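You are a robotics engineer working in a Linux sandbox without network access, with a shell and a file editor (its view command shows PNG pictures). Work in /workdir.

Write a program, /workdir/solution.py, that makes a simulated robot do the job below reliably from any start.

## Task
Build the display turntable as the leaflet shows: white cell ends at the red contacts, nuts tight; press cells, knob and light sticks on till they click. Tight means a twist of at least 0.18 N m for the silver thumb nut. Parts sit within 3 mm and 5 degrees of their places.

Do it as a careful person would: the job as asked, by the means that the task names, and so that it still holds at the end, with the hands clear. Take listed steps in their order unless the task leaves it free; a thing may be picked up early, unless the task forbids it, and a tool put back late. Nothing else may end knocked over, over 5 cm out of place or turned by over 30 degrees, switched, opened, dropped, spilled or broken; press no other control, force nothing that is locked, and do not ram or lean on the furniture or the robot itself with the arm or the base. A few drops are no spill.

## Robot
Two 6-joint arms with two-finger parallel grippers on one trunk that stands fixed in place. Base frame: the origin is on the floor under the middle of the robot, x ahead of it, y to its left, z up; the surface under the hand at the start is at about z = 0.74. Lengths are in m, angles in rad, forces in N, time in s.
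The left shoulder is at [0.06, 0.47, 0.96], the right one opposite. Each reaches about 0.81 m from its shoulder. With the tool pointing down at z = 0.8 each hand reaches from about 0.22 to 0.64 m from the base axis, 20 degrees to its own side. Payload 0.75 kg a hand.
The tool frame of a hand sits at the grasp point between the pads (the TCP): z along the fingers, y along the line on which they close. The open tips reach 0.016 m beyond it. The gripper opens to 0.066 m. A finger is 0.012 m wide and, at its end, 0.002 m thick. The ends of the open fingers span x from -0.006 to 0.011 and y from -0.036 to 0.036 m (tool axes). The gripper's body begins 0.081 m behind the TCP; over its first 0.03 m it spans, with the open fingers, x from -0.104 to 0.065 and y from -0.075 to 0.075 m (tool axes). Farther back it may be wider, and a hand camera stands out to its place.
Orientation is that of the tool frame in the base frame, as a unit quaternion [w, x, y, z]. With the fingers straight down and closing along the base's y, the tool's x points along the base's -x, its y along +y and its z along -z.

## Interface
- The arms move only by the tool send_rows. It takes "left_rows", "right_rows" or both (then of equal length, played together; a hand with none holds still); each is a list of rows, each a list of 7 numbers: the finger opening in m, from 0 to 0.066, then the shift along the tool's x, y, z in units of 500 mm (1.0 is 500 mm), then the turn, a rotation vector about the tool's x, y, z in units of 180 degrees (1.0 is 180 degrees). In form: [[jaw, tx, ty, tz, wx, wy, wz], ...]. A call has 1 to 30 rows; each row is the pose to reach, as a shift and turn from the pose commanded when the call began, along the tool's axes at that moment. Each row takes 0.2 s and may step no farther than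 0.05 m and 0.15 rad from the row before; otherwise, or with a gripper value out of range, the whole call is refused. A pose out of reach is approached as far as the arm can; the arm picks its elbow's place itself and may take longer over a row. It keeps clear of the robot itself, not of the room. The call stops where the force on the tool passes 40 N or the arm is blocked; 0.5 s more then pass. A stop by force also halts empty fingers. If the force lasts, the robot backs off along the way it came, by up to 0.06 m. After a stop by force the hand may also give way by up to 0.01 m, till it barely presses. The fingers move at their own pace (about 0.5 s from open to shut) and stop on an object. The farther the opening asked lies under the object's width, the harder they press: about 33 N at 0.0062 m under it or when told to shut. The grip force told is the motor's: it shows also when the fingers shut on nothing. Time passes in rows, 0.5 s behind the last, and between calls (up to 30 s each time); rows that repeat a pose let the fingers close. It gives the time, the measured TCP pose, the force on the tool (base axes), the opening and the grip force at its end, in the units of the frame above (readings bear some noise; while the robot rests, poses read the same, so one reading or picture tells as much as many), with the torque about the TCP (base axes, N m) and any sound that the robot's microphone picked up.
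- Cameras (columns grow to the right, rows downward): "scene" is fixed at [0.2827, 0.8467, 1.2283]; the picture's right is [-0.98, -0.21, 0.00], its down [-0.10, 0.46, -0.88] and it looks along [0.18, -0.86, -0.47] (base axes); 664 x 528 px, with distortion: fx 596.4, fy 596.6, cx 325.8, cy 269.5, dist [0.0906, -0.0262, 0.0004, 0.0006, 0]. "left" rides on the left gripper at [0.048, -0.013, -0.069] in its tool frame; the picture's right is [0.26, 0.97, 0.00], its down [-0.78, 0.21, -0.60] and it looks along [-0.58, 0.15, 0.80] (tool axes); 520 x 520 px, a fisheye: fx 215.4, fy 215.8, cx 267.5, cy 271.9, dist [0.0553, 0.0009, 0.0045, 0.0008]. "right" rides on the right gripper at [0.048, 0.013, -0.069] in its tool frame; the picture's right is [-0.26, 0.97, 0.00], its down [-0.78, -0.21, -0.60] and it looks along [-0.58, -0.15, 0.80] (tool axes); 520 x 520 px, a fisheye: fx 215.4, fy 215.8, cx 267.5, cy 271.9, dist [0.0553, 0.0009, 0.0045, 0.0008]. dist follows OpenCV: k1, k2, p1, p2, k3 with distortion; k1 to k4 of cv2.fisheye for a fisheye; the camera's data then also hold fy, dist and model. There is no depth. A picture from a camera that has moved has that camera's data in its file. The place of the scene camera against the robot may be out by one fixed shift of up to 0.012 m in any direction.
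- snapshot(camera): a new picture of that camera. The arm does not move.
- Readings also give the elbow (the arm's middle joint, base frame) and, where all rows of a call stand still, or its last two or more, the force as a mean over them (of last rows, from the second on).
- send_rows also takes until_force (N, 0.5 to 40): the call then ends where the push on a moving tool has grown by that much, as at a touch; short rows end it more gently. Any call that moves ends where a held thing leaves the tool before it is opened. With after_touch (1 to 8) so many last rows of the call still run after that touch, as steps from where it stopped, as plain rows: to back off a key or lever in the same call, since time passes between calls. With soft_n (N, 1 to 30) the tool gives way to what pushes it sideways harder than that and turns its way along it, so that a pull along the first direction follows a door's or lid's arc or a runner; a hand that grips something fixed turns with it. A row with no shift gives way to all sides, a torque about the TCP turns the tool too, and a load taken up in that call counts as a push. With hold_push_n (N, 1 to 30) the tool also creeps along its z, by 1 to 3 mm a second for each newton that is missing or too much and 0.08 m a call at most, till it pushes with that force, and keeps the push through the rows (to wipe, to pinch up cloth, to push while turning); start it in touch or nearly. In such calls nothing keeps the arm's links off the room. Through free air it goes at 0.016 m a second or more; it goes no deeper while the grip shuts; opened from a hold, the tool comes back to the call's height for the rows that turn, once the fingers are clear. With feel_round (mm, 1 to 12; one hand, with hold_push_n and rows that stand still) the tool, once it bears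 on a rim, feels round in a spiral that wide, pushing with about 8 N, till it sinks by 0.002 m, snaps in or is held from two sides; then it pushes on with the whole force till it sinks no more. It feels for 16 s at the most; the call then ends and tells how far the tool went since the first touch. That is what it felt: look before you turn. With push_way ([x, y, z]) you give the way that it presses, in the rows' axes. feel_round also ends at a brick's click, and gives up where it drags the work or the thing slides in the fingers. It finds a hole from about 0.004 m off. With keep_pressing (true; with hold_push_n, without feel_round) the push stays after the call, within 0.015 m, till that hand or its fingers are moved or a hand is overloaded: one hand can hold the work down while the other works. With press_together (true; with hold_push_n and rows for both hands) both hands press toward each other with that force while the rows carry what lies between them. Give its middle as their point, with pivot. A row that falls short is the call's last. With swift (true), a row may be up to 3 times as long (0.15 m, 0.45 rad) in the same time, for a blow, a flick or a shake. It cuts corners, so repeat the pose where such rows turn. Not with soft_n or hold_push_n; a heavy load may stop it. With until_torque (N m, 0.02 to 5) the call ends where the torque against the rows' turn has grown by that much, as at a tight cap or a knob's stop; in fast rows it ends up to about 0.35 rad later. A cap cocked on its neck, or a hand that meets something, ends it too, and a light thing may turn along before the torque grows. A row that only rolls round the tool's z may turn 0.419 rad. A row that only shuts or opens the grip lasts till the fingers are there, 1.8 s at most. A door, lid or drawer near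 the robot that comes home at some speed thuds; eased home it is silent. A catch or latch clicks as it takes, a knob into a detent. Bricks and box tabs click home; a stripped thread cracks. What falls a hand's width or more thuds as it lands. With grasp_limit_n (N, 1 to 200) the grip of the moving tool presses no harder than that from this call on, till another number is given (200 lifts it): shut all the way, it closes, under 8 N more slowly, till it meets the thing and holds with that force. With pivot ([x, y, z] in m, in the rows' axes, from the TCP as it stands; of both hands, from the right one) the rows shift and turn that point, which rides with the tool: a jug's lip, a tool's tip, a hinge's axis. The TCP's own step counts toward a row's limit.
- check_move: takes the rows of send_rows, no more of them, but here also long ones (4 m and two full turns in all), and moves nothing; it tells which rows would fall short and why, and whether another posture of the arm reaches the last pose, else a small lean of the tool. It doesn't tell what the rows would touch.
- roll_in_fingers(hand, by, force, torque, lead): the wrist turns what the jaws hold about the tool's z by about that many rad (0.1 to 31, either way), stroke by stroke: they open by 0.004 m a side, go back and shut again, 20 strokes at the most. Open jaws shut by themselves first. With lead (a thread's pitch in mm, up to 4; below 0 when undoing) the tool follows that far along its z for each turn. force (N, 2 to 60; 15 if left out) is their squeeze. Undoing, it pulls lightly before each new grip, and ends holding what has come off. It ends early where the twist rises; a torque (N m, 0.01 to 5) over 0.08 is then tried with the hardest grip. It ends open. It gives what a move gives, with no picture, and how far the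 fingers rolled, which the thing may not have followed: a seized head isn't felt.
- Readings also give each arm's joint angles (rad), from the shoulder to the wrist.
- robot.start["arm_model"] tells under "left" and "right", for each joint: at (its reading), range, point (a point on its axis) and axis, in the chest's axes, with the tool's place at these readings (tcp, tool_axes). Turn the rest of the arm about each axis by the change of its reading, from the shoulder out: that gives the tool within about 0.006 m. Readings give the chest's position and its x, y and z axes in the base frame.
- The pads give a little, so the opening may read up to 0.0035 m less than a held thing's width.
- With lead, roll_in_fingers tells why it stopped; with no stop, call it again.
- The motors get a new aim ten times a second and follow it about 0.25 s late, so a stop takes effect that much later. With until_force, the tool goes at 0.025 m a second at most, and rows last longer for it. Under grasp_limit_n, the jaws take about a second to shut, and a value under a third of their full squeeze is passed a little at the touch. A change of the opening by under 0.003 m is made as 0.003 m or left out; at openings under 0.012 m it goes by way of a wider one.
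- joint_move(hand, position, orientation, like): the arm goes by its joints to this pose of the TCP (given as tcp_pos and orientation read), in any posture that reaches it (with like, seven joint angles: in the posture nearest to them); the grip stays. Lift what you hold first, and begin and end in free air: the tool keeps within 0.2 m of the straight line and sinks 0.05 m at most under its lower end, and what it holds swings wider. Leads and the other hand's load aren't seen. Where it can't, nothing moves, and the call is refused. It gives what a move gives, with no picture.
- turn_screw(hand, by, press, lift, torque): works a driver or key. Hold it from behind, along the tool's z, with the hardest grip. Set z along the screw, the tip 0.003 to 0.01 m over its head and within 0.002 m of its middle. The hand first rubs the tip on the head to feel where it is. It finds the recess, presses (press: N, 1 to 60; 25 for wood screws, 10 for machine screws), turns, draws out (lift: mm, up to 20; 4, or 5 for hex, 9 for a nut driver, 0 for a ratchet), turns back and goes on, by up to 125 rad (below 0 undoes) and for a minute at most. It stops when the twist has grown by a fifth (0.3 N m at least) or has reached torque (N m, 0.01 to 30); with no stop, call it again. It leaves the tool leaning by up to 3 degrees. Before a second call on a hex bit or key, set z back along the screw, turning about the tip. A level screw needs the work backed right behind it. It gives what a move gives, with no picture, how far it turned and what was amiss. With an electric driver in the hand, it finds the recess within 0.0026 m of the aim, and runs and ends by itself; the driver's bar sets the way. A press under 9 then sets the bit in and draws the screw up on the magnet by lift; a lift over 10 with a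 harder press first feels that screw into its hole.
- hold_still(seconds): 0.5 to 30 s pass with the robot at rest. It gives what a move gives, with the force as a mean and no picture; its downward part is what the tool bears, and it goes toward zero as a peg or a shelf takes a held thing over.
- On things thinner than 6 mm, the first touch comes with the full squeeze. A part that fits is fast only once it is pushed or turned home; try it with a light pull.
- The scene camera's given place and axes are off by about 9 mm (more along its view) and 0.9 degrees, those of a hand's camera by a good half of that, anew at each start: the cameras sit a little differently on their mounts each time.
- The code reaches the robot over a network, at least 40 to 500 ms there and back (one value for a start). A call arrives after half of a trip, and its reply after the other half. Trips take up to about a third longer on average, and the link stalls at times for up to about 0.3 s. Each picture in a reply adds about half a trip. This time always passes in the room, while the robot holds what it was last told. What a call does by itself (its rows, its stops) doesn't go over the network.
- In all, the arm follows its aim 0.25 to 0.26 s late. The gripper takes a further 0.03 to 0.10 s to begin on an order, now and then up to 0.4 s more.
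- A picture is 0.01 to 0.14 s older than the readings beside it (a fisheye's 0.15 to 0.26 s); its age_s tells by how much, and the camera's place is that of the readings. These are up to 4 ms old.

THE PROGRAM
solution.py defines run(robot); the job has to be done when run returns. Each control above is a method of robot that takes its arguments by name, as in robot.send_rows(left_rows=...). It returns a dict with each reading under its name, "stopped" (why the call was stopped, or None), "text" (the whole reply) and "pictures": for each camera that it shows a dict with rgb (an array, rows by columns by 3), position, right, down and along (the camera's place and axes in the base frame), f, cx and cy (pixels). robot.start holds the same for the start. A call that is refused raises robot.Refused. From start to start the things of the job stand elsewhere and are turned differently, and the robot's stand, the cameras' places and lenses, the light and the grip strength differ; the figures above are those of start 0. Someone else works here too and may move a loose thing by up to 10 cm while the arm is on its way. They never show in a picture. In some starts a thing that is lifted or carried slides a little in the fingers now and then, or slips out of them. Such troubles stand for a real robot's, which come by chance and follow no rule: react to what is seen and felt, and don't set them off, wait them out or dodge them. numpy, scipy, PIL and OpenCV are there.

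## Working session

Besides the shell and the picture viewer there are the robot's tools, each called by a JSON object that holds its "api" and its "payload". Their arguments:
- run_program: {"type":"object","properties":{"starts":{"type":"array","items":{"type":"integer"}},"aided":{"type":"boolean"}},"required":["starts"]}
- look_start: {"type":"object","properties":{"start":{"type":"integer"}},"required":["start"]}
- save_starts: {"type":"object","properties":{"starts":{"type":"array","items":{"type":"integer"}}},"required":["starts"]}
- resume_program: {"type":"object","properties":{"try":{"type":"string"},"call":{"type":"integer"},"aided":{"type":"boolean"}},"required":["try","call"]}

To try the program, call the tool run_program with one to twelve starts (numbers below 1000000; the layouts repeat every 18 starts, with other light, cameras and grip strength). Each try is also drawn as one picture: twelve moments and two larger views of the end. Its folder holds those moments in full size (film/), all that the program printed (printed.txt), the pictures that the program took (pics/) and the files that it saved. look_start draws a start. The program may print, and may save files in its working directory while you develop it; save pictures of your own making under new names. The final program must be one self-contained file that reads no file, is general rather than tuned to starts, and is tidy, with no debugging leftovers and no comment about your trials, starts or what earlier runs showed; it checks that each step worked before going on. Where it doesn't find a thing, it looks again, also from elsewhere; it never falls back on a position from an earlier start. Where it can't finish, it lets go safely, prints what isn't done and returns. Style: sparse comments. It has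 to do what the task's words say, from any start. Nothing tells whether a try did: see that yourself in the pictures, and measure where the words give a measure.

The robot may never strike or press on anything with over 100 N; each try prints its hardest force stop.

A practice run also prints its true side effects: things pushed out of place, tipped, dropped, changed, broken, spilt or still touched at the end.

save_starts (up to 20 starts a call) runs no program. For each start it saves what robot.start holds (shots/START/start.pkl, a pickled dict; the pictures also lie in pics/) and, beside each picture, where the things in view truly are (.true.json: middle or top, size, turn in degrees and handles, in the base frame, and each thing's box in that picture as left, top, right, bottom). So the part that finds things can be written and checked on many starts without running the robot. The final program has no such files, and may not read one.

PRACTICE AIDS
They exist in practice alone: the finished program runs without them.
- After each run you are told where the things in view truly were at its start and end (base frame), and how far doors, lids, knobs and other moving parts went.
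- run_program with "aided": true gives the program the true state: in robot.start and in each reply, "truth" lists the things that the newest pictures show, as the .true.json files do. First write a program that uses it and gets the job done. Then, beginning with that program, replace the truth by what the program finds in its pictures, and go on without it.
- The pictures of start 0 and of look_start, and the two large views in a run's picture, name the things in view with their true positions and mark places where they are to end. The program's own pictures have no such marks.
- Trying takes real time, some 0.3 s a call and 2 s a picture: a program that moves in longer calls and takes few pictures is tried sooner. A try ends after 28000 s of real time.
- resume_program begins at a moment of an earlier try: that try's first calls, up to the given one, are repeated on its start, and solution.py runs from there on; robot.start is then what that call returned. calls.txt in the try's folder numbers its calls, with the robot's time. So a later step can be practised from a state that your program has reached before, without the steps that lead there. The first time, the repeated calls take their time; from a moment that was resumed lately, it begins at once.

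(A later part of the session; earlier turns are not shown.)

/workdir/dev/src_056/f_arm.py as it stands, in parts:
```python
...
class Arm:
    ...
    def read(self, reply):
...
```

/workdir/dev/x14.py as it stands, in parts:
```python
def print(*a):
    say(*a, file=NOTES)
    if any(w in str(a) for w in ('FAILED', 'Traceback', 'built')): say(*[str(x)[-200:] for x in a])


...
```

{"api": "run_program", "payload": {"starts": [65,66,67,68,69,70,71,72,73,74], "aided": true}}

```text
start 65: the program ran to its end; ended at 6294 s after 2611 calls; force stops 0; side effects: none; picture: runs/056_start65/film.png
truly, at the start (base frame, m): turntable base middle [0.406, -0.069, 0.77], turned 144.0 degrees; gear motor middle [0.39, -0.346, 0.757], turned -1.0 degrees; green gear middle [0.466, -0.269, 0.754], turned -91.0 degrees; blue gear middle [0.391, -0.268, 0.754], turned -91.0 degrees; orange gear middle [0.549, -0.27, 0.768], turned -91.0 degrees; plywood deck middle [0.455, 0.215, 0.763], turned -90.0 degrees; red wheel middle [0.29, 0.305, 0.751], turned -90.0 degrees; red wheel middle [0.29, 0.245, 0.751], turned -90.0 degrees; red wheel middle [0.29, 0.185, 0.751], turned -90.0 degrees; red wheel middle [0.29, 0.125, 0.751], turned -90.0 degrees; round platter middle [0.567, -0.488, 0.764], turned -9.0 degrees; green backdrop middle [0.573, 0.215, 0.794], turned -90.0 degrees; round cell middle [0.31, -0.3, 0.757], turned -91.0 degrees; round cell middle [0.308, -0.4, 0.757], turned -91.0 degrees; silver thumb nut middle [0.335, 0.305, 0.752], turned -90.0 degrees; silver thumb nut middle [0.335, 0.245, 0.752], turned -90.0 degrees
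truly, at the end (base frame, m): turntable base middle [0.358, -0.044, 0.77], turned 92.0 degrees; gear motor middle [0.359, 0.023, 0.759], turned -178.0 degrees; green gear middle [0.313, 0.013, 0.774], turned 112.0 degrees; plywood deck middle [0.365, -0.03, 0.819], turned 100.0 degrees; red wheel middle [0.29, 0.305, 0.751], turned -90.0 degrees; red wheel middle [0.29, 0.245, 0.751], turned -90.0 degrees; red wheel middle [0.29, 0.185, 0.751], turned -90.0 degrees; red wheel middle [0.29, 0.125, 0.751], turned -90.0 degrees; round platter middle [0.567, -0.488, 0.764], turned -9.0 degrees; green backdrop middle [0.573, 0.215, 0.794], turned -90.0 degrees; silver thumb nut middle [0.335, 0.305, 0.752], turned -90.0 degrees; silver thumb nut middle [0.335, 0.245, 0.752], turned -90.0 degrees; silver thumb nut middle [0.335, 0.185, 0.752], turned -90.0 degrees; silver thumb nut middle [0.335, 0.125, 0.752], turned -90.0 degrees; speed knob middle [0.389, -0.426, 0.752], turned -91.0 degrees; light stick middle [0.568, 0.315, 0.775], turned -90.0 degrees
Traceback ~~~~~~~~~~~~~~~~~~~^^^^^^^^^^^^^
  File "solution.py", line 2271, in call
    CAP[0] = 1e9; raise TimeUp('dev time cap')
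                  ^^^^^^^^^^^^^^^^^^^^^^^^^^^^
<run_path>.TimeUp: dev time cap

start 66: the program ran to its end; ended at 5579 s after 2611 calls; force stops 0; side effects: none; picture: runs/056_start66/film.png
truly, at the start (base frame, m): turntable base middle [0.49, 0.033, 0.77], turned 93.0 degrees; gear motor middle [0.417, -0.27, 0.757], turned -101.0 degrees; green gear middle [0.51, -0.172, 0.754], turned -90.0 degrees; blue gear middle [0.435, -0.172, 0.754], turned -90.0 degrees; orange gear middle [0.593, -0.172, 0.768], turned -90.0 degrees; plywood deck middle [0.518, 0.315, 0.763], turned -91.0 degrees; red wheel middle [0.356, 0.409, 0.751], turned -91.0 degrees; red wheel middle [0.354, 0.349, 0.751], turned -91.0 degrees; red wheel middle [0.353, 0.29, 0.751], turned -91.0 degrees; red wheel middle [0.351, 0.23, 0.751], turned -91.0 degrees; round platter middle [0.617, -0.316, 0.766], turned 79.0 degrees; green backdrop middle [0.636, 0.312, 0.794], turned -91.0 degrees; round cell middle [0.354, -0.205, 0.757], turned -90.0 degrees; round cell middle [0.354, -0.305, 0.757], turned -90.0 degrees; silver thumb nut middle [0.401, 0.408, 0.752], turned -91.0 degrees; silver thumb nut middle [0.399, 0.348, 0.752], turned -91.0 degrees
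truly, at the end (base frame, m): turntable base middle [0.357, 0.048, 0.77], turned -94.0 degrees; gear motor middle [0.347, -0.019, 0.759], turned -5.0 degrees; plywood deck middle [0.356, 0.049, 0.794], turned -94.0 degrees; round platter middle [0.356, 0.05, 0.817], turned 85.0 degrees; green backdrop middle [0.636, 0.311, 0.794], turned -91.0 degrees; silver thumb nut middle [0.431, 0.133, 0.799], turned -133.0 degrees; silver thumb nut middle [0.296, 0.143, 0.799], turned -155.0 degrees; silver thumb nut middle [0.282, -0.036, 0.799], turned -154.0 degrees; silver thumb nut middle [0.417, -0.047, 0.799], turned 176.0 degrees; speed knob middle [0.284, 0.015, 0.803], turned 61.0 degrees; light stick middle [0.31, 0.167, 0.749], turned 83.0 degrees; light stick middle [0.363, 0.136, 0.825], turned 178.0 degrees; deck tray middle [0.488, 0.315, 0.753], turned -91.0 degrees; gear tray middle [0.475, -0.255, 0.747], turned -90.0 degrees
Traceback for arm, aims in chunk.items()})
  File "solution.py", line 2271, in call
    CAP[0] = 1e9; raise TimeUp('dev time cap')
                  ^^^^^^^^^^^^^^^^^^^^^^^^^^^^
<run_path>.TimeUp: dev time cap

start 67: the program ran to its end; ended at 2544 s after 1360 calls; force stops 0; side effects: none; picture: runs/056_start67/film.png
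truly, at the start (base frame, m): turntable base middle [0.414, -0.065, 0.77], turned -159.0 degrees; gear motor middle [0.429, -0.389, 0.757], turned 115.0 degrees; green gear middle [0.475, -0.262, 0.754], turned -94.0 degrees; blue gear middle [0.4, -0.256, 0.754], turned -94.0 degrees; orange gear middle [0.558, -0.268, 0.768], turned -94.0 degrees; plywood deck middle [0.455, 0.215, 0.763], turned -90.0 degrees; red wheel middle [0.29, 0.305, 0.751], turned -90.0 degrees; red wheel middle [0.29, 0.245, 0.751], turned -90.0 degrees; red wheel middle [0.29, 0.185, 0.751], turned -90.0 degrees; red wheel middle [0.29, 0.125, 0.751], turned -90.0 degrees; round platter middle [0.614, -0.418, 0.761], turned -57.0 degrees; green backdrop middle [0.573, 0.215, 0.794], turned -90.0 degrees; round cell middle [0.317, -0.283, 0.757], turned -94.0 degrees; round cell middle [0.31, -0.383, 0.757], turned -94.0 degrees; silver thumb nut middle [0.335, 0.305, 0.752], turned -90.0 degrees; silver thumb nut middle [0.335, 0.245, 0.752], turned -90.0 degrees
truly, at the end (base frame, m): turntable base middle [0.357, -0.036, 0.77], turned 87.0 degrees; plywood deck middle [0.356, -0.035, 0.794], turned 87.0 degrees; red wheel middle [0.338, 0.076, 0.751], turned -48.0 degrees; round platter middle [0.359, -0.035, 0.816], turned 6.0 degrees; green backdrop middle [0.284, -0.032, 0.841], turned -93.0 degrees; round cell middle [0.331, -0.103, 0.763], turned 87.0 degrees; silver thumb nut middle [0.42, -0.13, 0.799], turned -136.0 degrees; silver thumb nut middle [0.294, 0.057, 0.799], turned -131.0 degrees; silver thumb nut middle [0.43, 0.05, 0.799], turned -93.0 degrees; silver thumb nut middle [0.284, -0.123, 0.799], turned -146.0 degrees; speed knob middle [0.428, 0.001, 0.803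], turned 43.0 degrees; light stick middle [0.351, -0.124, 0.825], turned -123.0 degrees; light stick middle [0.362, 0.051, 0.825], turned -166.0 degrees; gear tray middle [0.434, -0.342, 0.747], turned -94.0 degrees; deck tray middle [0.425, 0.215, 0.753], turned -90.0 degrees
1090@2081 #### FAILED wheel the wheel is nowhere to be seen
built

start 68: the program ran to its end; ended at 3560 s after 1764 calls; force stops 0; side effects: none; picture: runs/056_start68/film.png
truly, at the start (base frame, m): turntable base middle [0.452, 0.127, 0.77], turned -114.0 degrees; gear motor middle [0.385, -0.15, 0.757], turned 0.0 degrees; green gear middle [0.46, -0.072, 0.754], turned -90.0 degrees; blue gear middle [0.385, -0.072, 0.754], turned -90.0 degrees; orange gear middle [0.543, -0.072, 0.768], turned -90.0 degrees; plywood deck middle [0.477, 0.415, 0.763], turned -91.0 degrees; red wheel middle [0.314, 0.508, 0.751], turned -91.0 degrees; red wheel middle [0.313, 0.448, 0.751], turned -91.0 degrees; red wheel middle [0.311, 0.388, 0.751], turned -91.0 degrees; red wheel middle [0.31, 0.328, 0.751], turned -91.0 degrees; round platter middle [0.547, -0.215, 0.767], turned -13.0 degrees; green backdrop middle [0.595, 0.412, 0.794], turned -91.0 degrees; round cell middle [0.304, -0.105, 0.757], turned -90.0 degrees; round cell middle [0.304, -0.205, 0.757], turned -90.0 degrees; silver thumb nut middle [0.359, 0.507, 0.752], turned -91.0 degrees; silver thumb nut middle [0.358, 0.447, 0.752], turned -91.0 degrees
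truly, at the end (base frame, m): turntable base middle [0.353, 0.132, 0.77], turned -86.0 degrees; gear motor middle [0.353, 0.065, 0.759], turned 3.0 degrees; green gear middle [0.399, 0.076, 0.774], turned -71.0 degrees; plywood deck middle [0.352, 0.132, 0.794], turned -87.0 degrees; red wheel middle [0.355, 0.089, 0.798], turned -177.0 degrees; round platter middle [0.352, 0.131, 0.817], turned 36.0 degrees; green backdrop middle [0.427, 0.136, 0.841], turned -87.0 degrees; silver thumb nut middle [0.291, 0.038, 0.799], turned -167.0 degrees; silver thumb nut middle [0.427, 0.046, 0.799], turned -2.0 degrees; silver thumb nut middle [0.415, 0.226, 0.799], turned -126.0 degrees; silver thumb nut middle [0.28, 0.217, 0.799], turned -132.0 degrees; speed knob middle [0.285, 0.088, 0.803], turned -22.0 degrees; light stick middle [0.347, 0.22, 0.825], turned -56.0 degrees; light stick middle [0.358, 0.045, 0.825], turned 147.0 degrees; deck tray middle [0.446, 0.415, 0.753], turned -91.0 degrees; gear tray middle [0.425, -0.155, 0.747], turned -90.0 degrees
built

start 69: the program ran to its end; ended at 1972 s after 1214 calls; force stops 0; side effects: none; picture: runs/056_start69/film.png
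truly, at the start (base frame, m): turntable base middle [0.567, 0.026, 0.77], turned 31.0 degrees; gear motor middle [0.485, -0.25, 0.757], turned 0.0 degrees; green gear middle [0.56, -0.172, 0.754], turned -90.0 degrees; blue gear middle [0.485, -0.172, 0.754], turned -90.0 degrees; orange gear middle [0.643, -0.172, 0.768], turned -90.0 degrees; plywood deck middle [0.555, 0.315, 0.763], turned -90.0 degrees; red wheel middle [0.39, 0.405, 0.751], turned -90.0 degrees; red wheel middle [0.39, 0.345, 0.751], turned -90.0 degrees; red wheel middle [0.39, 0.285, 0.751], turned -90.0 degrees; red wheel middle [0.39, 0.225, 0.751], turned -90.0 degrees; round platter middle [0.701, -0.355, 0.763], turned -168.0 degrees; green backdrop middle [0.673, 0.315, 0.794], turned -90.0 degrees; round cell middle [0.404, -0.205, 0.757], turned -90.0 degrees; round cell middle [0.404, -0.305, 0.757], turned -90.0 degrees; silver thumb nut middle [0.435, 0.405, 0.752], turned -90.0 degrees; silver thumb nut middle [0.435, 0.345, 0.752], turned -90.0 degrees
truly, at the end (base frame, m): turntable base middle [0.378, 0.016, 0.77], turned -92.0 degrees; plywood deck middle [0.377, 0.017, 0.794], turned -92.0 degrees; round platter middle [0.378, 0.017, 0.817], turned -109.0 degrees; green backdrop middle [0.453, 0.013, 0.841], turned -92.0 degrees; silver thumb nut middle [0.45, 0.103, 0.799], turned -139.0 degrees; silver thumb nut middle [0.314, 0.109, 0.799], turned -151.0 degrees; silver thumb nut middle [0.307, -0.071, 0.799], turned -174.0 degrees; silver thumb nut middle [0.443, -0.077, 0.799], turned -39.0 degrees; speed knob middle [0.306, -0.02, 0.803], turned 136.0 degrees; light stick middle [0.381, 0.105, 0.825], turned -90.0 degrees; light stick middle [0.374, -0.071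, 0.825], turned -164.0 degrees; deck tray middle [0.522, 0.317, 0.753], turned -90.0 degrees; gear tray middle [0.525, -0.255, 0.747], turned -90.0 degrees
built

start 70: the program ran to its end; ended at 5561 s after 3094 calls; force stops 0; side effects: tt nut2 is still touched; picture: runs/056_start70/film.png
truly, at the start (base frame, m): turntable base middle [0.478, -0.027, 0.77], turned 150.0 degrees; gear motor middle [0.402, -0.288, 0.757], turned 29.0 degrees; green gear middle [0.45, -0.222, 0.754], turned -88.0 degrees; blue gear middle [0.375, -0.225, 0.754], turned -88.0 degrees; orange gear middle [0.533, -0.218, 0.768], turned -88.0 degrees; plywood deck middle [0.455, 0.265, 0.763], turned -90.0 degrees; red wheel middle [0.29, 0.355, 0.751], turned -90.0 degrees; red wheel middle [0.29, 0.295, 0.751], turned -90.0 degrees; red wheel middle [0.29, 0.235, 0.751], turned -90.0 degrees; red wheel middle [0.29, 0.175, 0.751], turned -90.0 degrees; round platter middle [0.576, -0.416, 0.764], turned -41.0 degrees; green backdrop middle [0.573, 0.265, 0.794], turned -90.0 degrees; round cell middle [0.295, -0.262, 0.757], turned -88.0 degrees; round cell middle [0.299, -0.362, 0.757], turned -88.0 degrees; silver thumb nut middle [0.335, 0.355, 0.752], turned -90.0 degrees; silver thumb nut middle [0.335, 0.295, 0.752], turned -90.0 degrees
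truly, at the end (base frame, m): turntable base middle [0.358, 0.012, 0.77], turned -89.0 degrees; gear motor middle [0.403, -0.287, 0.757], turned 30.0 degrees; plywood deck middle [0.359, 0.012, 0.794], turned -88.0 degrees; round platter middle [0.359, 0.012, 0.817], turned 20.0 degrees; green backdrop middle [0.572, 0.266, 0.794], turned -90.0 degrees; silver thumb nut middle [0.424, 0.104, 0.799], turned -137.0 degrees; silver thumb nut middle [0.288, 0.101, 0.799], turned -149.0 degrees; silver thumb nut middle [0.428, -0.076, 0.799], turned -86.0 degrees; silver thumb nut middle [0.292, -0.079, 0.799], turned -78.0 degrees; speed knob middle [0.29, -0.03, 0.803], turned 135.0 degrees; light stick middle [0.406, -0.069, 0.8], turned 141.0 degrees; light stick middle [0.356, 0.1, 0.825], turned 64.0 degrees; gear tray middle [0.418, -0.306, 0.747], turned -88.0 degrees; deck tray middle [0.424, 0.265, 0.753], turned -90.0 degrees; turntable leaflet middle [0.74, 0.028, 0.873], turned -87.0 degrees
1755@3312 #### FAILED motor the motor cannot be picked up
Traceback for arm, aims in chunk.items()})
  File "solution.py", line 2271, in call
    CAP[0] = 1e9; raise TimeUp('dev time cap')
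                  ^^^^^^^^^^^^^^^^^^^^^^^^^^^^
<run_path>.TimeUp: dev time cap

start 71: the program ran to its end; ended at 1292 s after 730 calls; force stops 0; side effects: none; picture: runs/056_start71/film.png
truly, at the start (base frame, m): turntable base middle [0.526, 0.035, 0.77], turned -63.0 degrees; gear motor middle [0.435, -0.25, 0.757], turned 0.0 degrees; green gear middle [0.51, -0.172, 0.754], turned -90.0 degrees; blue gear middle [0.435, -0.172, 0.754], turned -90.0 degrees; orange gear middle [0.593, -0.172, 0.768], turned -90.0 degrees; plywood deck middle [0.505, 0.315, 0.763], turned -90.0 degrees; red wheel middle [0.34, 0.405, 0.751], turned -90.0 degrees; red wheel middle [0.34, 0.345, 0.751], turned -90.0 degrees; red wheel middle [0.34, 0.285, 0.751], turned -90.0 degrees; red wheel middle [0.34, 0.225, 0.751], turned -90.0 degrees; round platter middle [0.62, -0.351, 0.766], turned 177.0 degrees; green backdrop middle [0.623, 0.315, 0.794], turned -90.0 degrees; round cell middle [0.354, -0.205, 0.757], turned -90.0 degrees; round cell middle [0.354, -0.305, 0.757], turned -90.0 degrees; silver thumb nut middle [0.385, 0.405, 0.752], turned -90.0 degrees; silver thumb nut middle [0.385, 0.345, 0.752], turned -90.0 degrees
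truly, at the end (base frame, m): turntable base middle [0.364, 0.05, 0.77], turned -93.0 degrees; gear motor middle [0.356, -0.017, 0.759], turned -3.0 degrees; orange gear middle [0.364, 0.05, 0.788], turned -46.0 degrees; plywood deck middle [0.365, 0.049, 0.808], turned -99.0 degrees; red wheel middle [0.34, 0.405, 0.751], turned -90.0 degrees; red wheel middle [0.34, 0.345, 0.751], turned -90.0 degrees; red wheel middle [0.34, 0.285, 0.751], turned -90.0 degrees; red wheel middle [0.34, 0.225, 0.751], turned -90.0 degrees; round platter middle [0.62, -0.351, 0.766], turned 177.0 degrees; green backdrop middle [0.623, 0.315, 0.794], turned -90.0 degrees; round cell middle [0.346, 0.119, 0.763], turned -95.0 degrees; round cell middle [0.39, 0.116, 0.764], turned -93.0 degrees; silver thumb nut middle [0.385, 0.405, 0.752], turned -90.0 degrees; silver thumb nut middle [0.385, 0.345, 0.752], turned -90.0 degrees; silver thumb nut middle [0.385, 0.285, 0.752], turned -90.0 degrees; silver thumb nut middle [0.385, 0.225, 0.752], turned -90.0 degrees
725@1286 #### FAILED deck the base is nowhere to be seen

start 72: the program ran to its end; ended at 1051 s after 605 calls; force stops 0; side effects: none; picture: runs/056_start72/film.png
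truly, at the start (base frame, m): turntable base middle [0.47, 0.032, 0.77], turned -87.0 degrees; gear motor middle [0.435, -0.25, 0.757], turned 0.0 degrees; green gear middle [0.51, -0.172, 0.754], turned -90.0 degrees; blue gear middle [0.435, -0.172, 0.754], turned -90.0 degrees; orange gear middle [0.593, -0.172, 0.768], turned -90.0 degrees; plywood deck middle [0.516, 0.316, 0.763], turned -92.0 degrees; red wheel middle [0.354, 0.411, 0.751], turned -92.0 degrees; red wheel middle [0.352, 0.351, 0.751], turned -92.0 degrees; red wheel middle [0.35, 0.291, 0.751], turned -92.0 degrees; red wheel middle [0.349, 0.231, 0.751], turned -92.0 degrees; round platter middle [0.562, -0.329, 0.767], turned 91.0 degrees; green backdrop middle [0.634, 0.313, 0.794], turned -92.0 degrees; round cell middle [0.354, -0.205, 0.757], turned -90.0 degrees; round cell middle [0.354, -0.305, 0.757], turned -90.0 degrees; silver thumb nut middle [0.399, 0.41, 0.752], turned -92.0 degrees; silver thumb nut middle [0.397, 0.35, 0.752], turned -92.0 degrees
truly, at the end (base frame, m): turntable base middle [0.36, 0.058, 0.77], turned -96.0 degrees; gear motor middle [0.35, -0.009, 0.759], turned -6.0 degrees; orange gear middle [0.36, 0.058, 0.788], turned 4.0 degrees; plywood deck middle [0.359, 0.057, 0.808], turned -104.0 degrees; red wheel middle [0.354, 0.411, 0.751], turned -92.0 degrees; red wheel middle [0.352, 0.351, 0.751], turned -92.0 degrees; red wheel middle [0.35, 0.291, 0.751], turned -92.0 degrees; red wheel middle [0.349, 0.231, 0.751], turned -92.0 degrees; round platter middle [0.56, -0.334, 0.767], turned 91.0 degrees; green backdrop middle [0.634, 0.313, 0.794], turned -92.0 degrees; round cell middle [0.345, 0.128, 0.764], turned -96.0 degrees; round cell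 middle [0.389, 0.123, 0.763], turned -96.0 degrees; silver thumb nut middle [0.399, 0.41, 0.752], turned -92.0 degrees; silver thumb nut middle [0.397, 0.35, 0.752], turned -92.0 degrees; silver thumb nut middle [0.395, 0.29, 0.752], turned -92.0 degrees; silver thumb nut middle [0.394, 0.23, 0.752], turned -92.0 degrees
600@1044 #### FAILED deck the base is nowhere to be seen

start 73: the program ran to its end; ended at 5586 s after 2745 calls; force stops 0; side effects: none; picture: runs/056_start73/film.png
truly, at the start (base frame, m): turntable base middle [0.556, 0.068, 0.77], turned -103.0 degrees; gear motor middle [0.485, -0.2, 0.757], turned 0.0 degrees; green gear middle [0.56, -0.122, 0.754], turned -90.0 degrees; blue gear middle [0.485, -0.122, 0.754], turned -90.0 degrees; orange gear middle [0.643, -0.122, 0.768], turned -90.0 degrees; plywood deck middle [0.555, 0.365, 0.763], turned -90.0 degrees; red wheel middle [0.39, 0.455, 0.751], turned -90.0 degrees; red wheel middle [0.39, 0.395, 0.751], turned -90.0 degrees; red wheel middle [0.39, 0.335, 0.751], turned -90.0 degrees; red wheel middle [0.39, 0.275, 0.751], turned -90.0 degrees; round platter middle [0.669, -0.299, 0.766], turned 172.0 degrees; green backdrop middle [0.673, 0.365, 0.794], turned -90.0 degrees; round cell middle [0.404, -0.155, 0.757], turned -90.0 degrees; round cell middle [0.404, -0.255, 0.757], turned -90.0 degrees; silver thumb nut middle [0.435, 0.455, 0.752], turned -90.0 degrees; silver thumb nut middle [0.435, 0.395, 0.752], turned -90.0 degrees
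truly, at the end (base frame, m): turntable base middle [0.389, 0.045, 0.77], turned -90.0 degrees; gear motor middle [0.385, -0.023, 0.759], turned 0.0 degrees; orange gear middle [0.389, 0.044, 0.788], turned -71.0 degrees; plywood deck middle [0.389, 0.044, 0.794], turned -90.0 degrees; red wheel middle [0.39, 0.455, 0.751], turned -90.0 degrees; red wheel middle [0.39, 0.395, 0.751], turned -90.0 degrees; red wheel middle [0.39, 0.335, 0.751], turned -90.0 degrees; red wheel middle [0.391, 0.275, 0.751], turned -90.0 degrees; round platter middle [0.669, -0.299, 0.766], turned 172.0 degrees; green backdrop middle [0.673, 0.365, 0.794], turned -90.0 degrees; round cell middle [0.367, 0.113, 0.764], turned -91.0 degrees; round cell middle [0.411, 0.113, 0.763], turned -90.0 degrees; silver thumb nut middle [0.435, 0.455, 0.752], turned -90.0 degrees; silver thumb nut middle [0.458, 0.176, 0.748], turned -109.0 degrees; silver thumb nut middle [0.437, 0.327, 0.752], turned -129.0 degrees; silver thumb nut middle [0.435, 0.279, 0.752], turned -92.0 degrees
2026@4056 #### FAILED nut the thumb nut cannot be picked up
Traceback for arm, aims in chunk.items()})
  File "solution.py", line 2271, in call
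    CAP[0] = 1e9; raise TimeUp('dev time cap')
                  ^^^^^^^^^^^^^^^^^^^^^^^^^^^^
<run_path>.TimeUp: dev time cap

start 74: the program ran to its end; ended at 5330 s after 2797 calls; force stops 0; side effects: none; picture: runs/056_start74/film.png
truly, at the start (base frame, m): turntable base middle [0.426, 0.034, 0.77], turned 13.0 degrees; gear motor middle [0.397, -0.248, 0.757], turned -2.0 degrees; green gear middle [0.474, -0.172, 0.754], turned -92.0 degrees; blue gear middle [0.399, -0.17, 0.754], turned -92.0 degrees; orange gear middle [0.557, -0.175, 0.768], turned -92.0 degrees; plywood deck middle [0.457, 0.315, 0.763], turned -92.0 degrees; red wheel middle [0.295, 0.41, 0.751], turned -92.0 degrees; red wheel middle [0.293, 0.35, 0.751], turned -92.0 degrees; red wheel middle [0.291, 0.29, 0.751], turned -92.0 degrees; red wheel middle [0.29, 0.23, 0.751], turned -92.0 degrees; round platter middle [0.591, -0.35, 0.765], turned 13.0 degrees; green backdrop middle [0.575, 0.312, 0.794], turned -92.0 degrees; round cell middle [0.317, -0.2, 0.757], turned -92.0 degrees; round cell middle [0.314, -0.3, 0.757], turned -92.0 degrees; silver thumb nut middle [0.34, 0.409, 0.752], turned -92.0 degrees; silver thumb nut middle [0.338, 0.349, 0.752], turned -92.0 degrees
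truly, at the end (base frame, m): turntable base middle [0.353, 0.047, 0.77], turned -99.0 degrees; gear motor middle [0.339, -0.019, 0.759], turned -8.0 degrees; green gear middle [0.387, -0.017, 0.774], turned -58.0 degrees; blue gear middle [0.401, 0.07, 0.757], turned -86.0 degrees; plywood deck middle [0.352, 0.047, 0.794], turned -99.0 degrees; red wheel middle [0.346, 0.004, 0.798], turned 171.0 degrees; red wheel middle [0.358, 0.091, 0.798], turned 171.0 degrees; round platter middle [0.353, 0.047, 0.817], turned 63.0 degrees; green backdrop middle [0.574, 0.312, 0.794], turned -92.0 degrees; round cell middle [0.341, 0.117, 0.763], turned -100.0 degrees; round cell middle [0.385, 0.111, 0.763], turned -99.0 degrees; silver thumb nut middle [0.299, 0.146, 0.799], turned -144.0 degrees; silver thumb nut middle [0.272, -0.032, 0.799], turned -156.0 degrees; silver thumb nut middle [0.434, 0.125, 0.799], turned -130.0 degrees; silver thumb nut middle [0.407, -0.053, 0.799], turned 152.0 degrees; speed knob middle [0.277, 0.018, 0.803], turned -48.0 degrees
Traceback for arm, aims in chunk.items()})
  File "solution.py", line 2271, in call
    CAP[0] = 1e9; raise TimeUp('dev time cap')
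                  ^^^^^^^^^^^^^^^^^^^^^^^^^^^^
<run_path>.TimeUp: dev time cap
```

```bash
cd /workdir; cat > dev/cases.py <<'E'
import sys,glob,re
for f in sorted(glob.glob(f'/workdir/runs/{sys.argv[1]}*/notes.txt')):
    L=open(f).read().split('\n'); out=[]; cur=None
    for l in L:
        m=re.match(r'(\d+)@(\d+) #### (\w+) (\w+)',l)
        if m and m[3]=='case': cur=[m[4],int(m[1]),int(m[2]),0,0,'']
        elif m and cur: out.append(f"{cur[0]}#{cur[1]} {'ok' if m[3]=='RECOVERED' else 'FAIL'} {int(m[2])-cur[2]}s T{cur[3]} A{cur[4]}{cur[5]}"); cur=None
        elif m: out.append(f'{m[4]}#{m[1]} FAIL(no case)')
        elif cur:
            cur[3]+='TROUBLE' in l; cur[4]+='ADOPT' in l
            if 'BUG' in l: cur[5]=' BUG'
    if cur: out.append(f'{cur[0]}#{cur[1]} CUT T{cur[3]} A{cur[4]}')
    print(f.split('/')[-2][-2:],' | '.join(out))
E
python3 dev/cases.py 056
```

```text
65 motor#61 ok 99s T1 A1 | orange#202 ok 268s T1 A1 | green#398 ok 197s T1 A2 | deck#492 CUT T6 A40
66 cell#127 ok 139s T1 A1 | knob#813 ok 437s T1 A6 | platter#1017 ok 64s T1 A1 | stick#1057 ok 403s T2 A1 | stick#1307 CUT T1 A6
67 cell#138 ok 114s T1 A1 | orange#208 ok 158s T1 A1 | nut#483 ok 227s T1 A1 | nut#612 ok 201s T1 A1 | wheel#816 ok 102s T1 A1 | wheel#1090 FAIL(no case) | knob#1095 ok 87s T1 A1 | stick#1198 ok 181s T1 A2
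68 motor#59 ok 196s T2 A1 | nut#653 ok 762s T2 A3 | nut#988 ok 411s T1 A3 | wheel#1242 ok 90s T1 A1 | knob#1289 ok 428s T1 A2 | platter#1490 ok 70s T1 A1 | stick#1534 ok 339s T1 A5
69 cell#153 ok 124s T1 A1 | green#343 ok 88s T1 A1 | deck#397 ok 87s T1 A1 | wheel#893 ok 79s T1 A1 | knob#965 ok 103s T1 A1 | stick#1044 ok 107s T1 A1
70 motor#1755 FAIL(no case) | orange#1812 ok 154s T1 A1 | green#1938 ok 79s T1 A1 | nut#2095 ok 174s T1 A1 | wheel#2496 ok 80s T1 A1 | wheel#2545 ok 129s T1 A2 | knob#2618 ok 89s T1 A1 | stick#2703 ok 223s T1 A3 | stick#2823 CUT T1 A7
71 orange#191 ok 180s T1 A2 | blue#302 ok 89s T1 A1 | green#358 ok 234s T1 A3 | deck#486 FAIL 470s T5 A4
72 motor#58 ok 122s T1 A2 | cell#198 ok 133s T1 A2 | orange#281 ok 125s T1 A1 | deck#408 FAIL 362s T5 A3
73 cell#186 ok 91s T1 A1 | orange#240 ok 170s T1 A1 | blue#355 ok 77s T1 A1 | green#406 ok 138s T1 A2 | deck#486 ok 146s T1 A1 | nut#563 FAIL 3112s T8 A52 | nut#2031 CUT T4 A26
74 green#302 ok 415s T1 A5 | wheel#945 ok 81s T1 A1 | stick#1099 CUT T2 A8
```

```bash
cd /workdir; ls; ls dev | head -80; wc -l src/*.py; ls runs | tail -15
```

```text
dev
pics
runs
shots
solution.py
src
start0
a_tmp.py
arm0.py
ba.py
ba_base.py
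ba_deck.py
ba_parts.py
base_g.pkl
cam.py
cases.py
cs.py
deck_g.pkl
drops.py
ds.py
dz.py
ed.py
env.py
ev.py
finger_fit.py
fingers.pkl
hooks.py
ident.py
ins.py
insp.pkl
j_old.py
kin.py
kit0.py
leaf1.png
leaf2.png
lib0.py
lv.py
m1.png
m2.png
mk.sh
mkds.py
mont.py
mv.py
obs009.pkl
off.py
ortho.py
parts0.py
plot.py
pm.py
res.pkl
resume.txt
scenes0.png
scenes1.png
scenes2.png
show.py
sm.py
src_043
src_044
src_048
src_056
strip.py
t1.py
t10.py
t2.py
t3.py
t4.py
t5.py
t6.py
t7.py
t8.py
t9.py
tr.py
truths.py
x1.py
x10.py
x11.py
x12.py
x13.py
x14.py
x2.py
x3.py
x4.py
x5.py
x6.py
x7.py
x8.py
x9.py
    96 src/a_geom.py
   165 src/b_models.py
   182 src/c_vision.py
    44 src/d_hand.py
    45 src/e_kin.py
   207 src/f_arm.py
    66 src/g_hand.py
   123 src/g_spot.py
   113 src/g_trace.py
   193 src/h_parts.py
    57 src/i_rig.py
   282 src/j_bench.py
   115 src/k_haul.py
   325 src/l_build.py
   213 src/m_job.py
  2226 total
054_start61
054_start62
054_start63
054_start64
055_start62
056_start65
056_start66
056_start67
056_start68
056_start69
056_start70
056_start71
056_start72
056_start73
056_start74
```

```bash
cd /workdir; cat src/l_build.py
```

```text
# ---------------------------------------------------------------- handling parts

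LIFT = 0.03
PECKS = np.array([(-0.7, 0), (-1.5, 0), (-1.5, -1.3), (-1.5, 1.3), (-0.7, 0), (-2, -2.4), (-2, 2.4), (-3.5, 0), (-1.5, 0.6), (0.5, -0.6)]) * MM
WIGGLE = np.array([(0, 0, 50), (0, 0, -50), (0, 0, 0), (0.7, 0, 0), (0, 0.7, 0), (-0.7, 0, 0), (0, -0.7, 0), (0, 0, 0)]) * 1e-3
HAND_OVER = [seat(x, y, 50) for x, y in [(a * i, b * j) for a, b in ((48, 42), (68, 32)) for i in SIDES for j in SIDES] + [(-45, -62), (0, -68)]]
SKEWS = [pose([0, 0, 0.05], rot([a * DEG, 0, 0])) @ pose([0, 0, -0.05]) for a in (0, 4.5, 9, 13)]
ROLL_LIMIT = 2.9


class Handler(Porter):
    """Takes parts up, feels them into their seats and lets them go."""

    def choose(self, hands, part, grips, T, target):
        """The first hand and its best hold that suit both the pick at T and the seat at target, with the twins of both poses.

        A backdrop that is out of an upright hand's reach is taken askew, and swings into line as it leaves its rack."""
        best, scene = (np.inf, None, None, None, None, None), self.scene()
        for hand, skew in product(hands, SKEWS if part.body is BACKDROP else SKEWS[:1]):
            for hold in grips if best[0] == np.inf else ():
                first, source = best_twin(hand, part, T, skew @ hold, scene, 0.025, part.ajar + 0.005)
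                if first < best[0]:
                    second, goal = best_twin(hand, part, target, hold, scene, part.entry + 0.012, part.ajar)
                    best = min(best, (first + second, hand, hold, skew, source, goal), key=lambda option: option[0])
        return best[1:]

    def fetch(self, kind, at, hands, grips):
        """Picks up a part of this kind; returns the twin of its seat that suits the hold."""
        part = PARTS[kind]
        for _ in range(8):
            if self.astray or not self.places(kind):
                self.astray = False
                self.search(kind, self.last_seen)
            if part.tilt(self.places(kind)[0]) > 8 * DEG and self.set_right(kind, self.places(kind)[0]):
                continue
            for guess in self.places(kind):
                hand, hold, skew, T, goal = self.choose(hands, part, grips, guess, self.rig.T @ at)
                if hand:
                    break
            if not hand:
                note('no hold', part.name, guess[:3, 3] / MM)
                if len(hands) == 1:
                    self.hand_over(kind, hands[0])
                elif not self.set_right(kind, guess):
                    self.forget(guess)
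                    self.rejected.append(guess)
                continue
            self.forget(guess)
            self.hover(hand, T @ skew @ hold, 0.035)
            rise, lean = (2.5, 3) if kind in ('deck', 'platter') else (1, 1)
            found = locate(hand.look(), part.body, T, [4, 4, rise], [lean, lean, 5 if len(part.rests) > 1 else 0.1], self.scene())
            note('pick', part.name, found.score, found.count, (found.T - T)[:3, 3] / MM, 'lean', np.arccos(-(T @ hold)[2, 2]) / DEG, 'skew', lean_of(skew) / DEG, hand.side)
            if found.score > (0.32 if self.failures(guess) else 0.4) and self.grasp(hand, part, found.T @ skew, hold):
                self.source, self.astray, self.rejected = (kind, found.T @ skew), False, []
                hand.rise(LIFT)
                return inv(self.rig.T) @ goal
            self.rejected.append(guess)
        raise Trouble(f'the {part.name} cannot be picked up')

    def pinch(self, hand, kind, T):
        """The kind of hold and the tool pose with which a tumbled part is best taken and turned, or None."""
        options, scene = [], [item for item in self.scene() if item[1] is not T]
        for part in TUMBLED.get(kind, ()):
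            for frame in (T @ across for across in part.grips if abs((T @ across)[2, 1]) < 0.4):
                for R, back in ((leaning(frame[:3, 1], tilt), back) for tilt in LEANS for back in (0, 3.5)):
                    tool = pose(frame[:3, 3] - R @ (PINCH + back * MM * UP), R)
                    if headroom(tool) > 0 and (cost := 0.3 * strain(hand, tool, 0.03)) < np.inf:
                        options.append((cost + back / 3 + min(cost for cost, _ in landings(part, inv(T) @ tool)), part, tool))

        def hindrance(part, tool):
            points = gripper_points(min(part.ajar + 0.005, OPEN))
            return max(crowding(lifted(tool, height), points, [*scene, (part.body, T)]) for height in (0, 0.012, 0.03))

        return cheapest(options, hindrance)[1]

    def landing(self):
        """The tool pose that puts the held part down on a flat, free place, as near to lying right as the wrist allows."""
        (hand, part, hold), scene = self.held, self.scene()
        lane = [np.array([self.front + x, y, -4 * MM]) for x in np.arange(0.08, 0.35, 0.05) for y in (self.gap[0] + 0.045, self.gap[1] - 0.045)]
        flats = [(p, (max(span(self.hands[part.side], pose(p)) - 0.54, 0) / 0.04) ** 2 + 2 * (p[2] < 0)) for p in self.flats + lane
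                 if clearance(pose(p + (TRAY_Z + 0.025) * UP), np.zeros((1, 3)), scene) > 0.018 and self.ground(p) < p[2] + 0.5 * MM]
        options = [(cost + far + 0.3 * strain(hand, T, 0.03), T) for cost, tool in landings(part, hold)
                   for p, far in flats for twin in ROUND for T in [pose(p) @ twin @ tool]]
        points = np.vstack([gripper_points(part.ajar), apply(inv(hold), part.body.rim)])
        best = cheapest(options, lambda T: crowding(lifted(T, 4 * MM), points, scene))[1]
        if not best:
            raise Trouble(f'there is no room for the {part.name}')
        return best[0]

    def set_right(self, kind, T):
        """Takes a part that has tumbled or is hemmed in across its body and puts it down anew; tells whether there was a way."""
        for hand in self.preferred(PARTS[kind]):
            if best := self.pinch(hand, kind, T):
                break
        else:
            return False
        part, tool = best
        hold, high = inv(T) @ tool, TABLE_Z + 0.15
        self.forget(T)
        self.hover(hand, tool, 0.035, high)
        found = locate(hand.look(), part.body, T, 2.5, 3, self.scene())
        note('pinch', part.name, hand.side, 'tilt', lean_of(T) / DEG, 'lean', np.arccos(-tool[2, 2]) / DEG, tool[:3, :3][2], part.width / MM, found.score, (found.T - T)[:3, 3] / MM)
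        T = pose(apply(found.T, part.body.middle) - apply(T, part.body.middle)) @ T if found.score > 0.45 else T
        if self.grasp(hand, part, T, hold):
            self.source = kind, T
            hand.rise(LIFT)
            tool = self.landing()
            note('landing', tool[:3, 3] / MM, 'lean', np.arccos(-tool[2, 2]) / DEG, 'left', part.tilt(tool @ inv(self.held[2])) / DEG)
            self.travel(hand, lifted(tool, 0.025), high)
            hand.settle(lifted(tool, 0.012), 1 * MM, 3)
            hand.line(tool, 0.005)
            note('  landed', hand.miss(tool) / MM, hand.force)
            self.last_seen = tool[:3, 3]
            self.release(hand, part)
        hand.rise(high - hand.tool[2, 3])
        return True

    def hand_over(self, kind, taker):
        """Puts a nut down on the deck, where this hand can take it from straight above."""
        giver = next(hand for hand in self.hands.values() if hand is not taker)
        at = min(HAND_OVER, key=lambda at: max(span(taker, self.rig.T @ at), span(giver, self.rig.T @ at) - 0.06))
        at = self.fetch(kind, at, [giver, taker], upright(4))
        self.set_down(kind, self.rig.T @ at)

    def grasp(self, hand, part, T, hold):
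        """Comes down on the part at T and shuts the fingers; tells whether they hold it."""
        above, tolerance = lifted(T @ hold, 0.022), (2.6 if part.body is BACKDROP else 1) * MM
        hand.set_jaw(part.ajar + 0.005)
        hand.follow(hand.path(hand.tool, above) + hand.path(above, T @ hold))
        hand.settle(T @ hold, tolerance, 3)
        if norm(hand.miss(T @ hold)) < 5 * MM + 2 * tolerance:
            hand.set_jaw(0)
        note('  gripped', hand.miss(T @ hold) / MM, hand.width / MM)
        if part.fills(hand.width):
            self.held = hand, part, squared(inv(T) @ hand.tool, hold)
        else:
            self.release(hand, part)
        return bool(self.held)

    def prop(self, hand):
        """Stands the backdrop's foot against one wall of its slot and tips it that way, as it would not stay upright between them."""
        wall = hand.tool[:3, 1]
        p0 = hand.tool
        hand.rub([[*wall[:2] * 2.5 * MM, 0]], 0.5)
        p1 = hand.tool
        hand.bear(5)
        hand.relax()
        T = hand.tool @ pose([0, 1.7 * MM, 0])
        p2 = hand.tool
        hand.set_jaw(hand.width + 0.0033)
        p3 = hand.tool
        for _ in range(3):
            if wall @ hand.miss(T) < -0.7 * MM:
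                hand.nudge(T)
        note('  prop', *[(inv(p0) @ p)[:3, 3] / MM for p in (p1, p2, p3, hand.tool)])

    def release(self, hand, part):
        hand.relax()
        if part.body is BACKDROP and self.held:
            self.prop(hand)
        hand.set_jaw(max(part.ajar, hand.width + 0.005))
        self.held = None
        hand.rise(0.025)
        hand.set_jaw(OPEN)

    def set_down(self, kind, place):
        hand, part, hold = self.held
        self.hover(hand, place @ hold, 0.022)
        self.refit(hand.look())
        T = place @ self.held[2]
        hand.settle(lifted(T, 0.016), 1 * MM, 3)
        hand.line(T, 0.005)
        self.sink(hand, part, T)
        self.release(hand, part)
        self.loose.insert(0, (kind, place))

    def refit(self, view):
        """Measures how the held part sits in the fingers."""
        hand, part, hold = self.held
        if not part.fills(hand.width):
            raise Trouble(f'the {part.name} has slipped')
        pinch, scene = inv(hand.mount) @ pose(PINCH), staged(view, self.scene())
        pivots = (0, -4, 4, -8, 8) if part.tall else (0,)
        starts = [pinch @ pose(R=rot_y(pivot * DEG)) @ pose(-PINCH) @ inv(hold) for pivot in pivots]
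        for shift, turn, least in (((2, 0.4, 1.2), (1, 3, 1), 0.47), ((4, 0.5, 5), (2, 9, 2), 0.4)):
            doubt = freedom(pinch, np.array(shift) * MM, np.array(turn) * DEG * [0.35 if part.tall else 1, 1, 1])
            found = max((view.fit_body(part.body, start, doubt, scene) for start in starts), key=lambda found: found.score)
            fitted = inv(hand.mount @ found.T)
            log_fit(view, part.body, found, self.scene())
            note('  in hand', found.score, found.count, (inv(fitted) - inv(hold))[:3, 3] / MM, rotvec(fitted[:3, :3].T @ hold[:3, :3]) / DEG)
            if found.score > least:
                self.held = hand, part, fitted
                return

    def sight(self, at):
        """Measures the held part and the base afresh; returns the tool pose that seats the part."""
        hand, part, _ = self.held
        for _ in range(2):
            view = hand.look()
            self.refit(view)
            before = self.rig.T
            load = [(part.body, hand.tool @ inv(self.held[2]))]
            if part.body is DECK or self.rig.see(view, others=load) or self.rig.see(view, 8, 4, load):
                note('  base', LOG[-1]['score'], LOG[-1]['count'], (self.rig.T @ at - before @ at)[:3, 3] / MM)
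                return self.rig.T @ at @ self.held[2]
            note('  BASE UNSEEN', LOG[-1]['score'])
            hand.rise(0.025)
        raise Trouble('the base has moved')

    def feel(self, hand, T, axes, line, entry):
        """Slides the part out and back over its seat, bearing lightly; tells whether it has sunk, stuck or slid."""
        way, rim, stalls, last = 1, 0, 0, np.inf
        for k in range(10):
            along, across, height = axes @ hand.miss(T)
            rim, stalls, last = max(rim, height), (stalls + 1) * (k > 1 and abs(along - last) < 0.25 * MM), along
            if height < max(entry - 3.3 * MM, rim - 1.6 * MM):
                return 'sunk'
            if stalls > 1:
                return 'stuck'
            if way < 0 and along < -2.2 * MM:
                break
            way = -1 if along > 1.6 * MM else way
            step = np.array([way * (1.4 + 0.7 * stalls) * MM, np.clip(line - across, -MM, MM)]) * (k > 0)
            hand.rub([[*(step @ axes[:2, :2]), 0]], 2.5)
            note('    rub', axes @ hand.miss(T) / MM)
        return 'slid'

    def caught(self, hand):
        """Tries the held nut with a pull. A free one rises against no more than the arm's friction, a caught one stays or tips the base."""
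        T = hand.tool
        for force in (5, 8, 11):
            hand.bear(-force)
            risen, pull = hand.miss(T)[2], -hand.force[2]
            note('  pull', risen / MM, hand.force)
            if risen > 4.5 * MM or pull > 8:
                break
        if risen > 2 * MM:
            hand.line(T, 0.005)
        return risen < 4.5 * MM or pull > 6.8

    def lower(self, at):
        """Sets the held part into its seat, feeling for it wherever it lands on the rim."""
        hand, part, hold = self.held
        T, nut = self.rig.T @ at @ hold, part.body is NUT
        self.hover(hand, T, part.entry + 0.014)
        out = unit((T[:3, 3] - shoulder(hand.sign)) * [1, 1, 0])
        if part.body is BACKDROP:
            out = self.rig.T[:3, 1] * np.sign(self.rig.T[:3, 1] @ out)
        axes = np.array([out, np.cross(UP, out), UP])
        for aside in PECKS:
            T = self.sight(at)
            aim = pose(T[:3, 3] + (aside - [1.3 * MM * nut, 0]) @ axes[:2], T[:3, :3])
            hand.line(lifted(aim, part.entry + 0.004))
            hand.settle(lifted(aim, part.entry + 0.004), 1.1 * MM, 2)
            over = axes @ hand.miss(T) / MM
            hand.line(lifted(aim, part.entry - 0.004), 0.004)
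            note('  peck', over, axes @ hand.miss(T) / MM, hand.force[2])
            felt = self.feel(hand, T, axes, aside[1], part.entry)
            if nut and felt != 'slid':
                hand.roll(-ROLL_LIMIT * hand.sign, hand.bearing(3))
                if self.caught(hand):
                    return T
                hand.roll(1.5 * hand.sign, hand.slack())
            elif felt == 'sunk' and self.seat(hand, part, T) and (part.body is not BACKDROP or self.slotted(at)):
                return T
            hand.rise(max(part.entry + 0.014 - hand.miss(T)[2], 0.003))
        raise Trouble(f'the {part.name} does not go into its seat')

    def sink(self, hand, part, T):
        """Lets the part down as its seat guides it; tells whether it got to T, or to where a catch takes it."""
        stalls = 0
        while hand.miss(T)[2] > 1 * MM:
            height = hand.miss(T)[2]
            if height > 2.5 * MM:
                hand.line(lifted(hand.tool, -min(height, 6 * MM)), 0.005)
            for force in (4, 6, 8):
                if hand.miss(T)[2] > max(height - 2 * MM, 1 * MM):
                    hand.bear(force, T)
            note('    sink', hand.miss(T) / MM, hand.force[2])
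            if hand.miss(T)[2] > height - 1 * MM:
                if hand.miss(T)[2] < (5.5 if part.click else 3) * MM:
                    break
                stalls += 1
                if stalls > 4 or part.tall:
                    return False
                hand.rub(WIGGLE * stalls, 4)
                note('  wiggle', hand.miss(T) / MM)
        return True

    def seat(self, hand, part, T):
        """Brings the held part down into its seat; tells whether it may be let go."""
        if not self.sink(hand, part, T):
            return False
        for force in range(9, part.click + 1, 4) or [6] * part.tall:
            if not hand.clicked:
                hand.bear(force, T)
                note('  push', force, hand.miss(T) / MM, hand.force)
        hand.relax()
        return hand.clicked or not (part.click and part.tall)

    def slotted(self, at):
        """Whether the held backdrop is seen between the walls of its slot, and not with a corner on one."""
        self.sight(at)
        hand, _, hold = self.held
        T = inv(self.rig.T @ at) @ hand.tool @ inv(hold)
        note('  level', T[:3, 3] / MM, T[:3, 2] / DEG)
        return abs(T[1, 3]) < 2.5 * MM and abs(T[0, 2]) < 3 * DEG

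    def press(self, hand, top):
        """Presses on a point with the fingertips, until there is a click."""
        R = hand.tool[:3, :3]
        T = pose(top - R @ TIP, R)
        hand.jaw = 0.008
        hand.line(lifted(T, 0.012))
        hand.settle(lifted(T, 0.01), 1 * MM, 2)
        hand.line(lifted(T, -0.002), 0.006)
        for force in (12, 18, 24, 30):
            if not hand.clicked and hand.miss(T)[2] > -5 * MM:
                hand.bear(force, T)
                note('  bear', force, hand.miss(T) / MM, hand.force)
        hand.relax()
        hand.rise(0.02)
        hand.set_jaw(OPEN)
```

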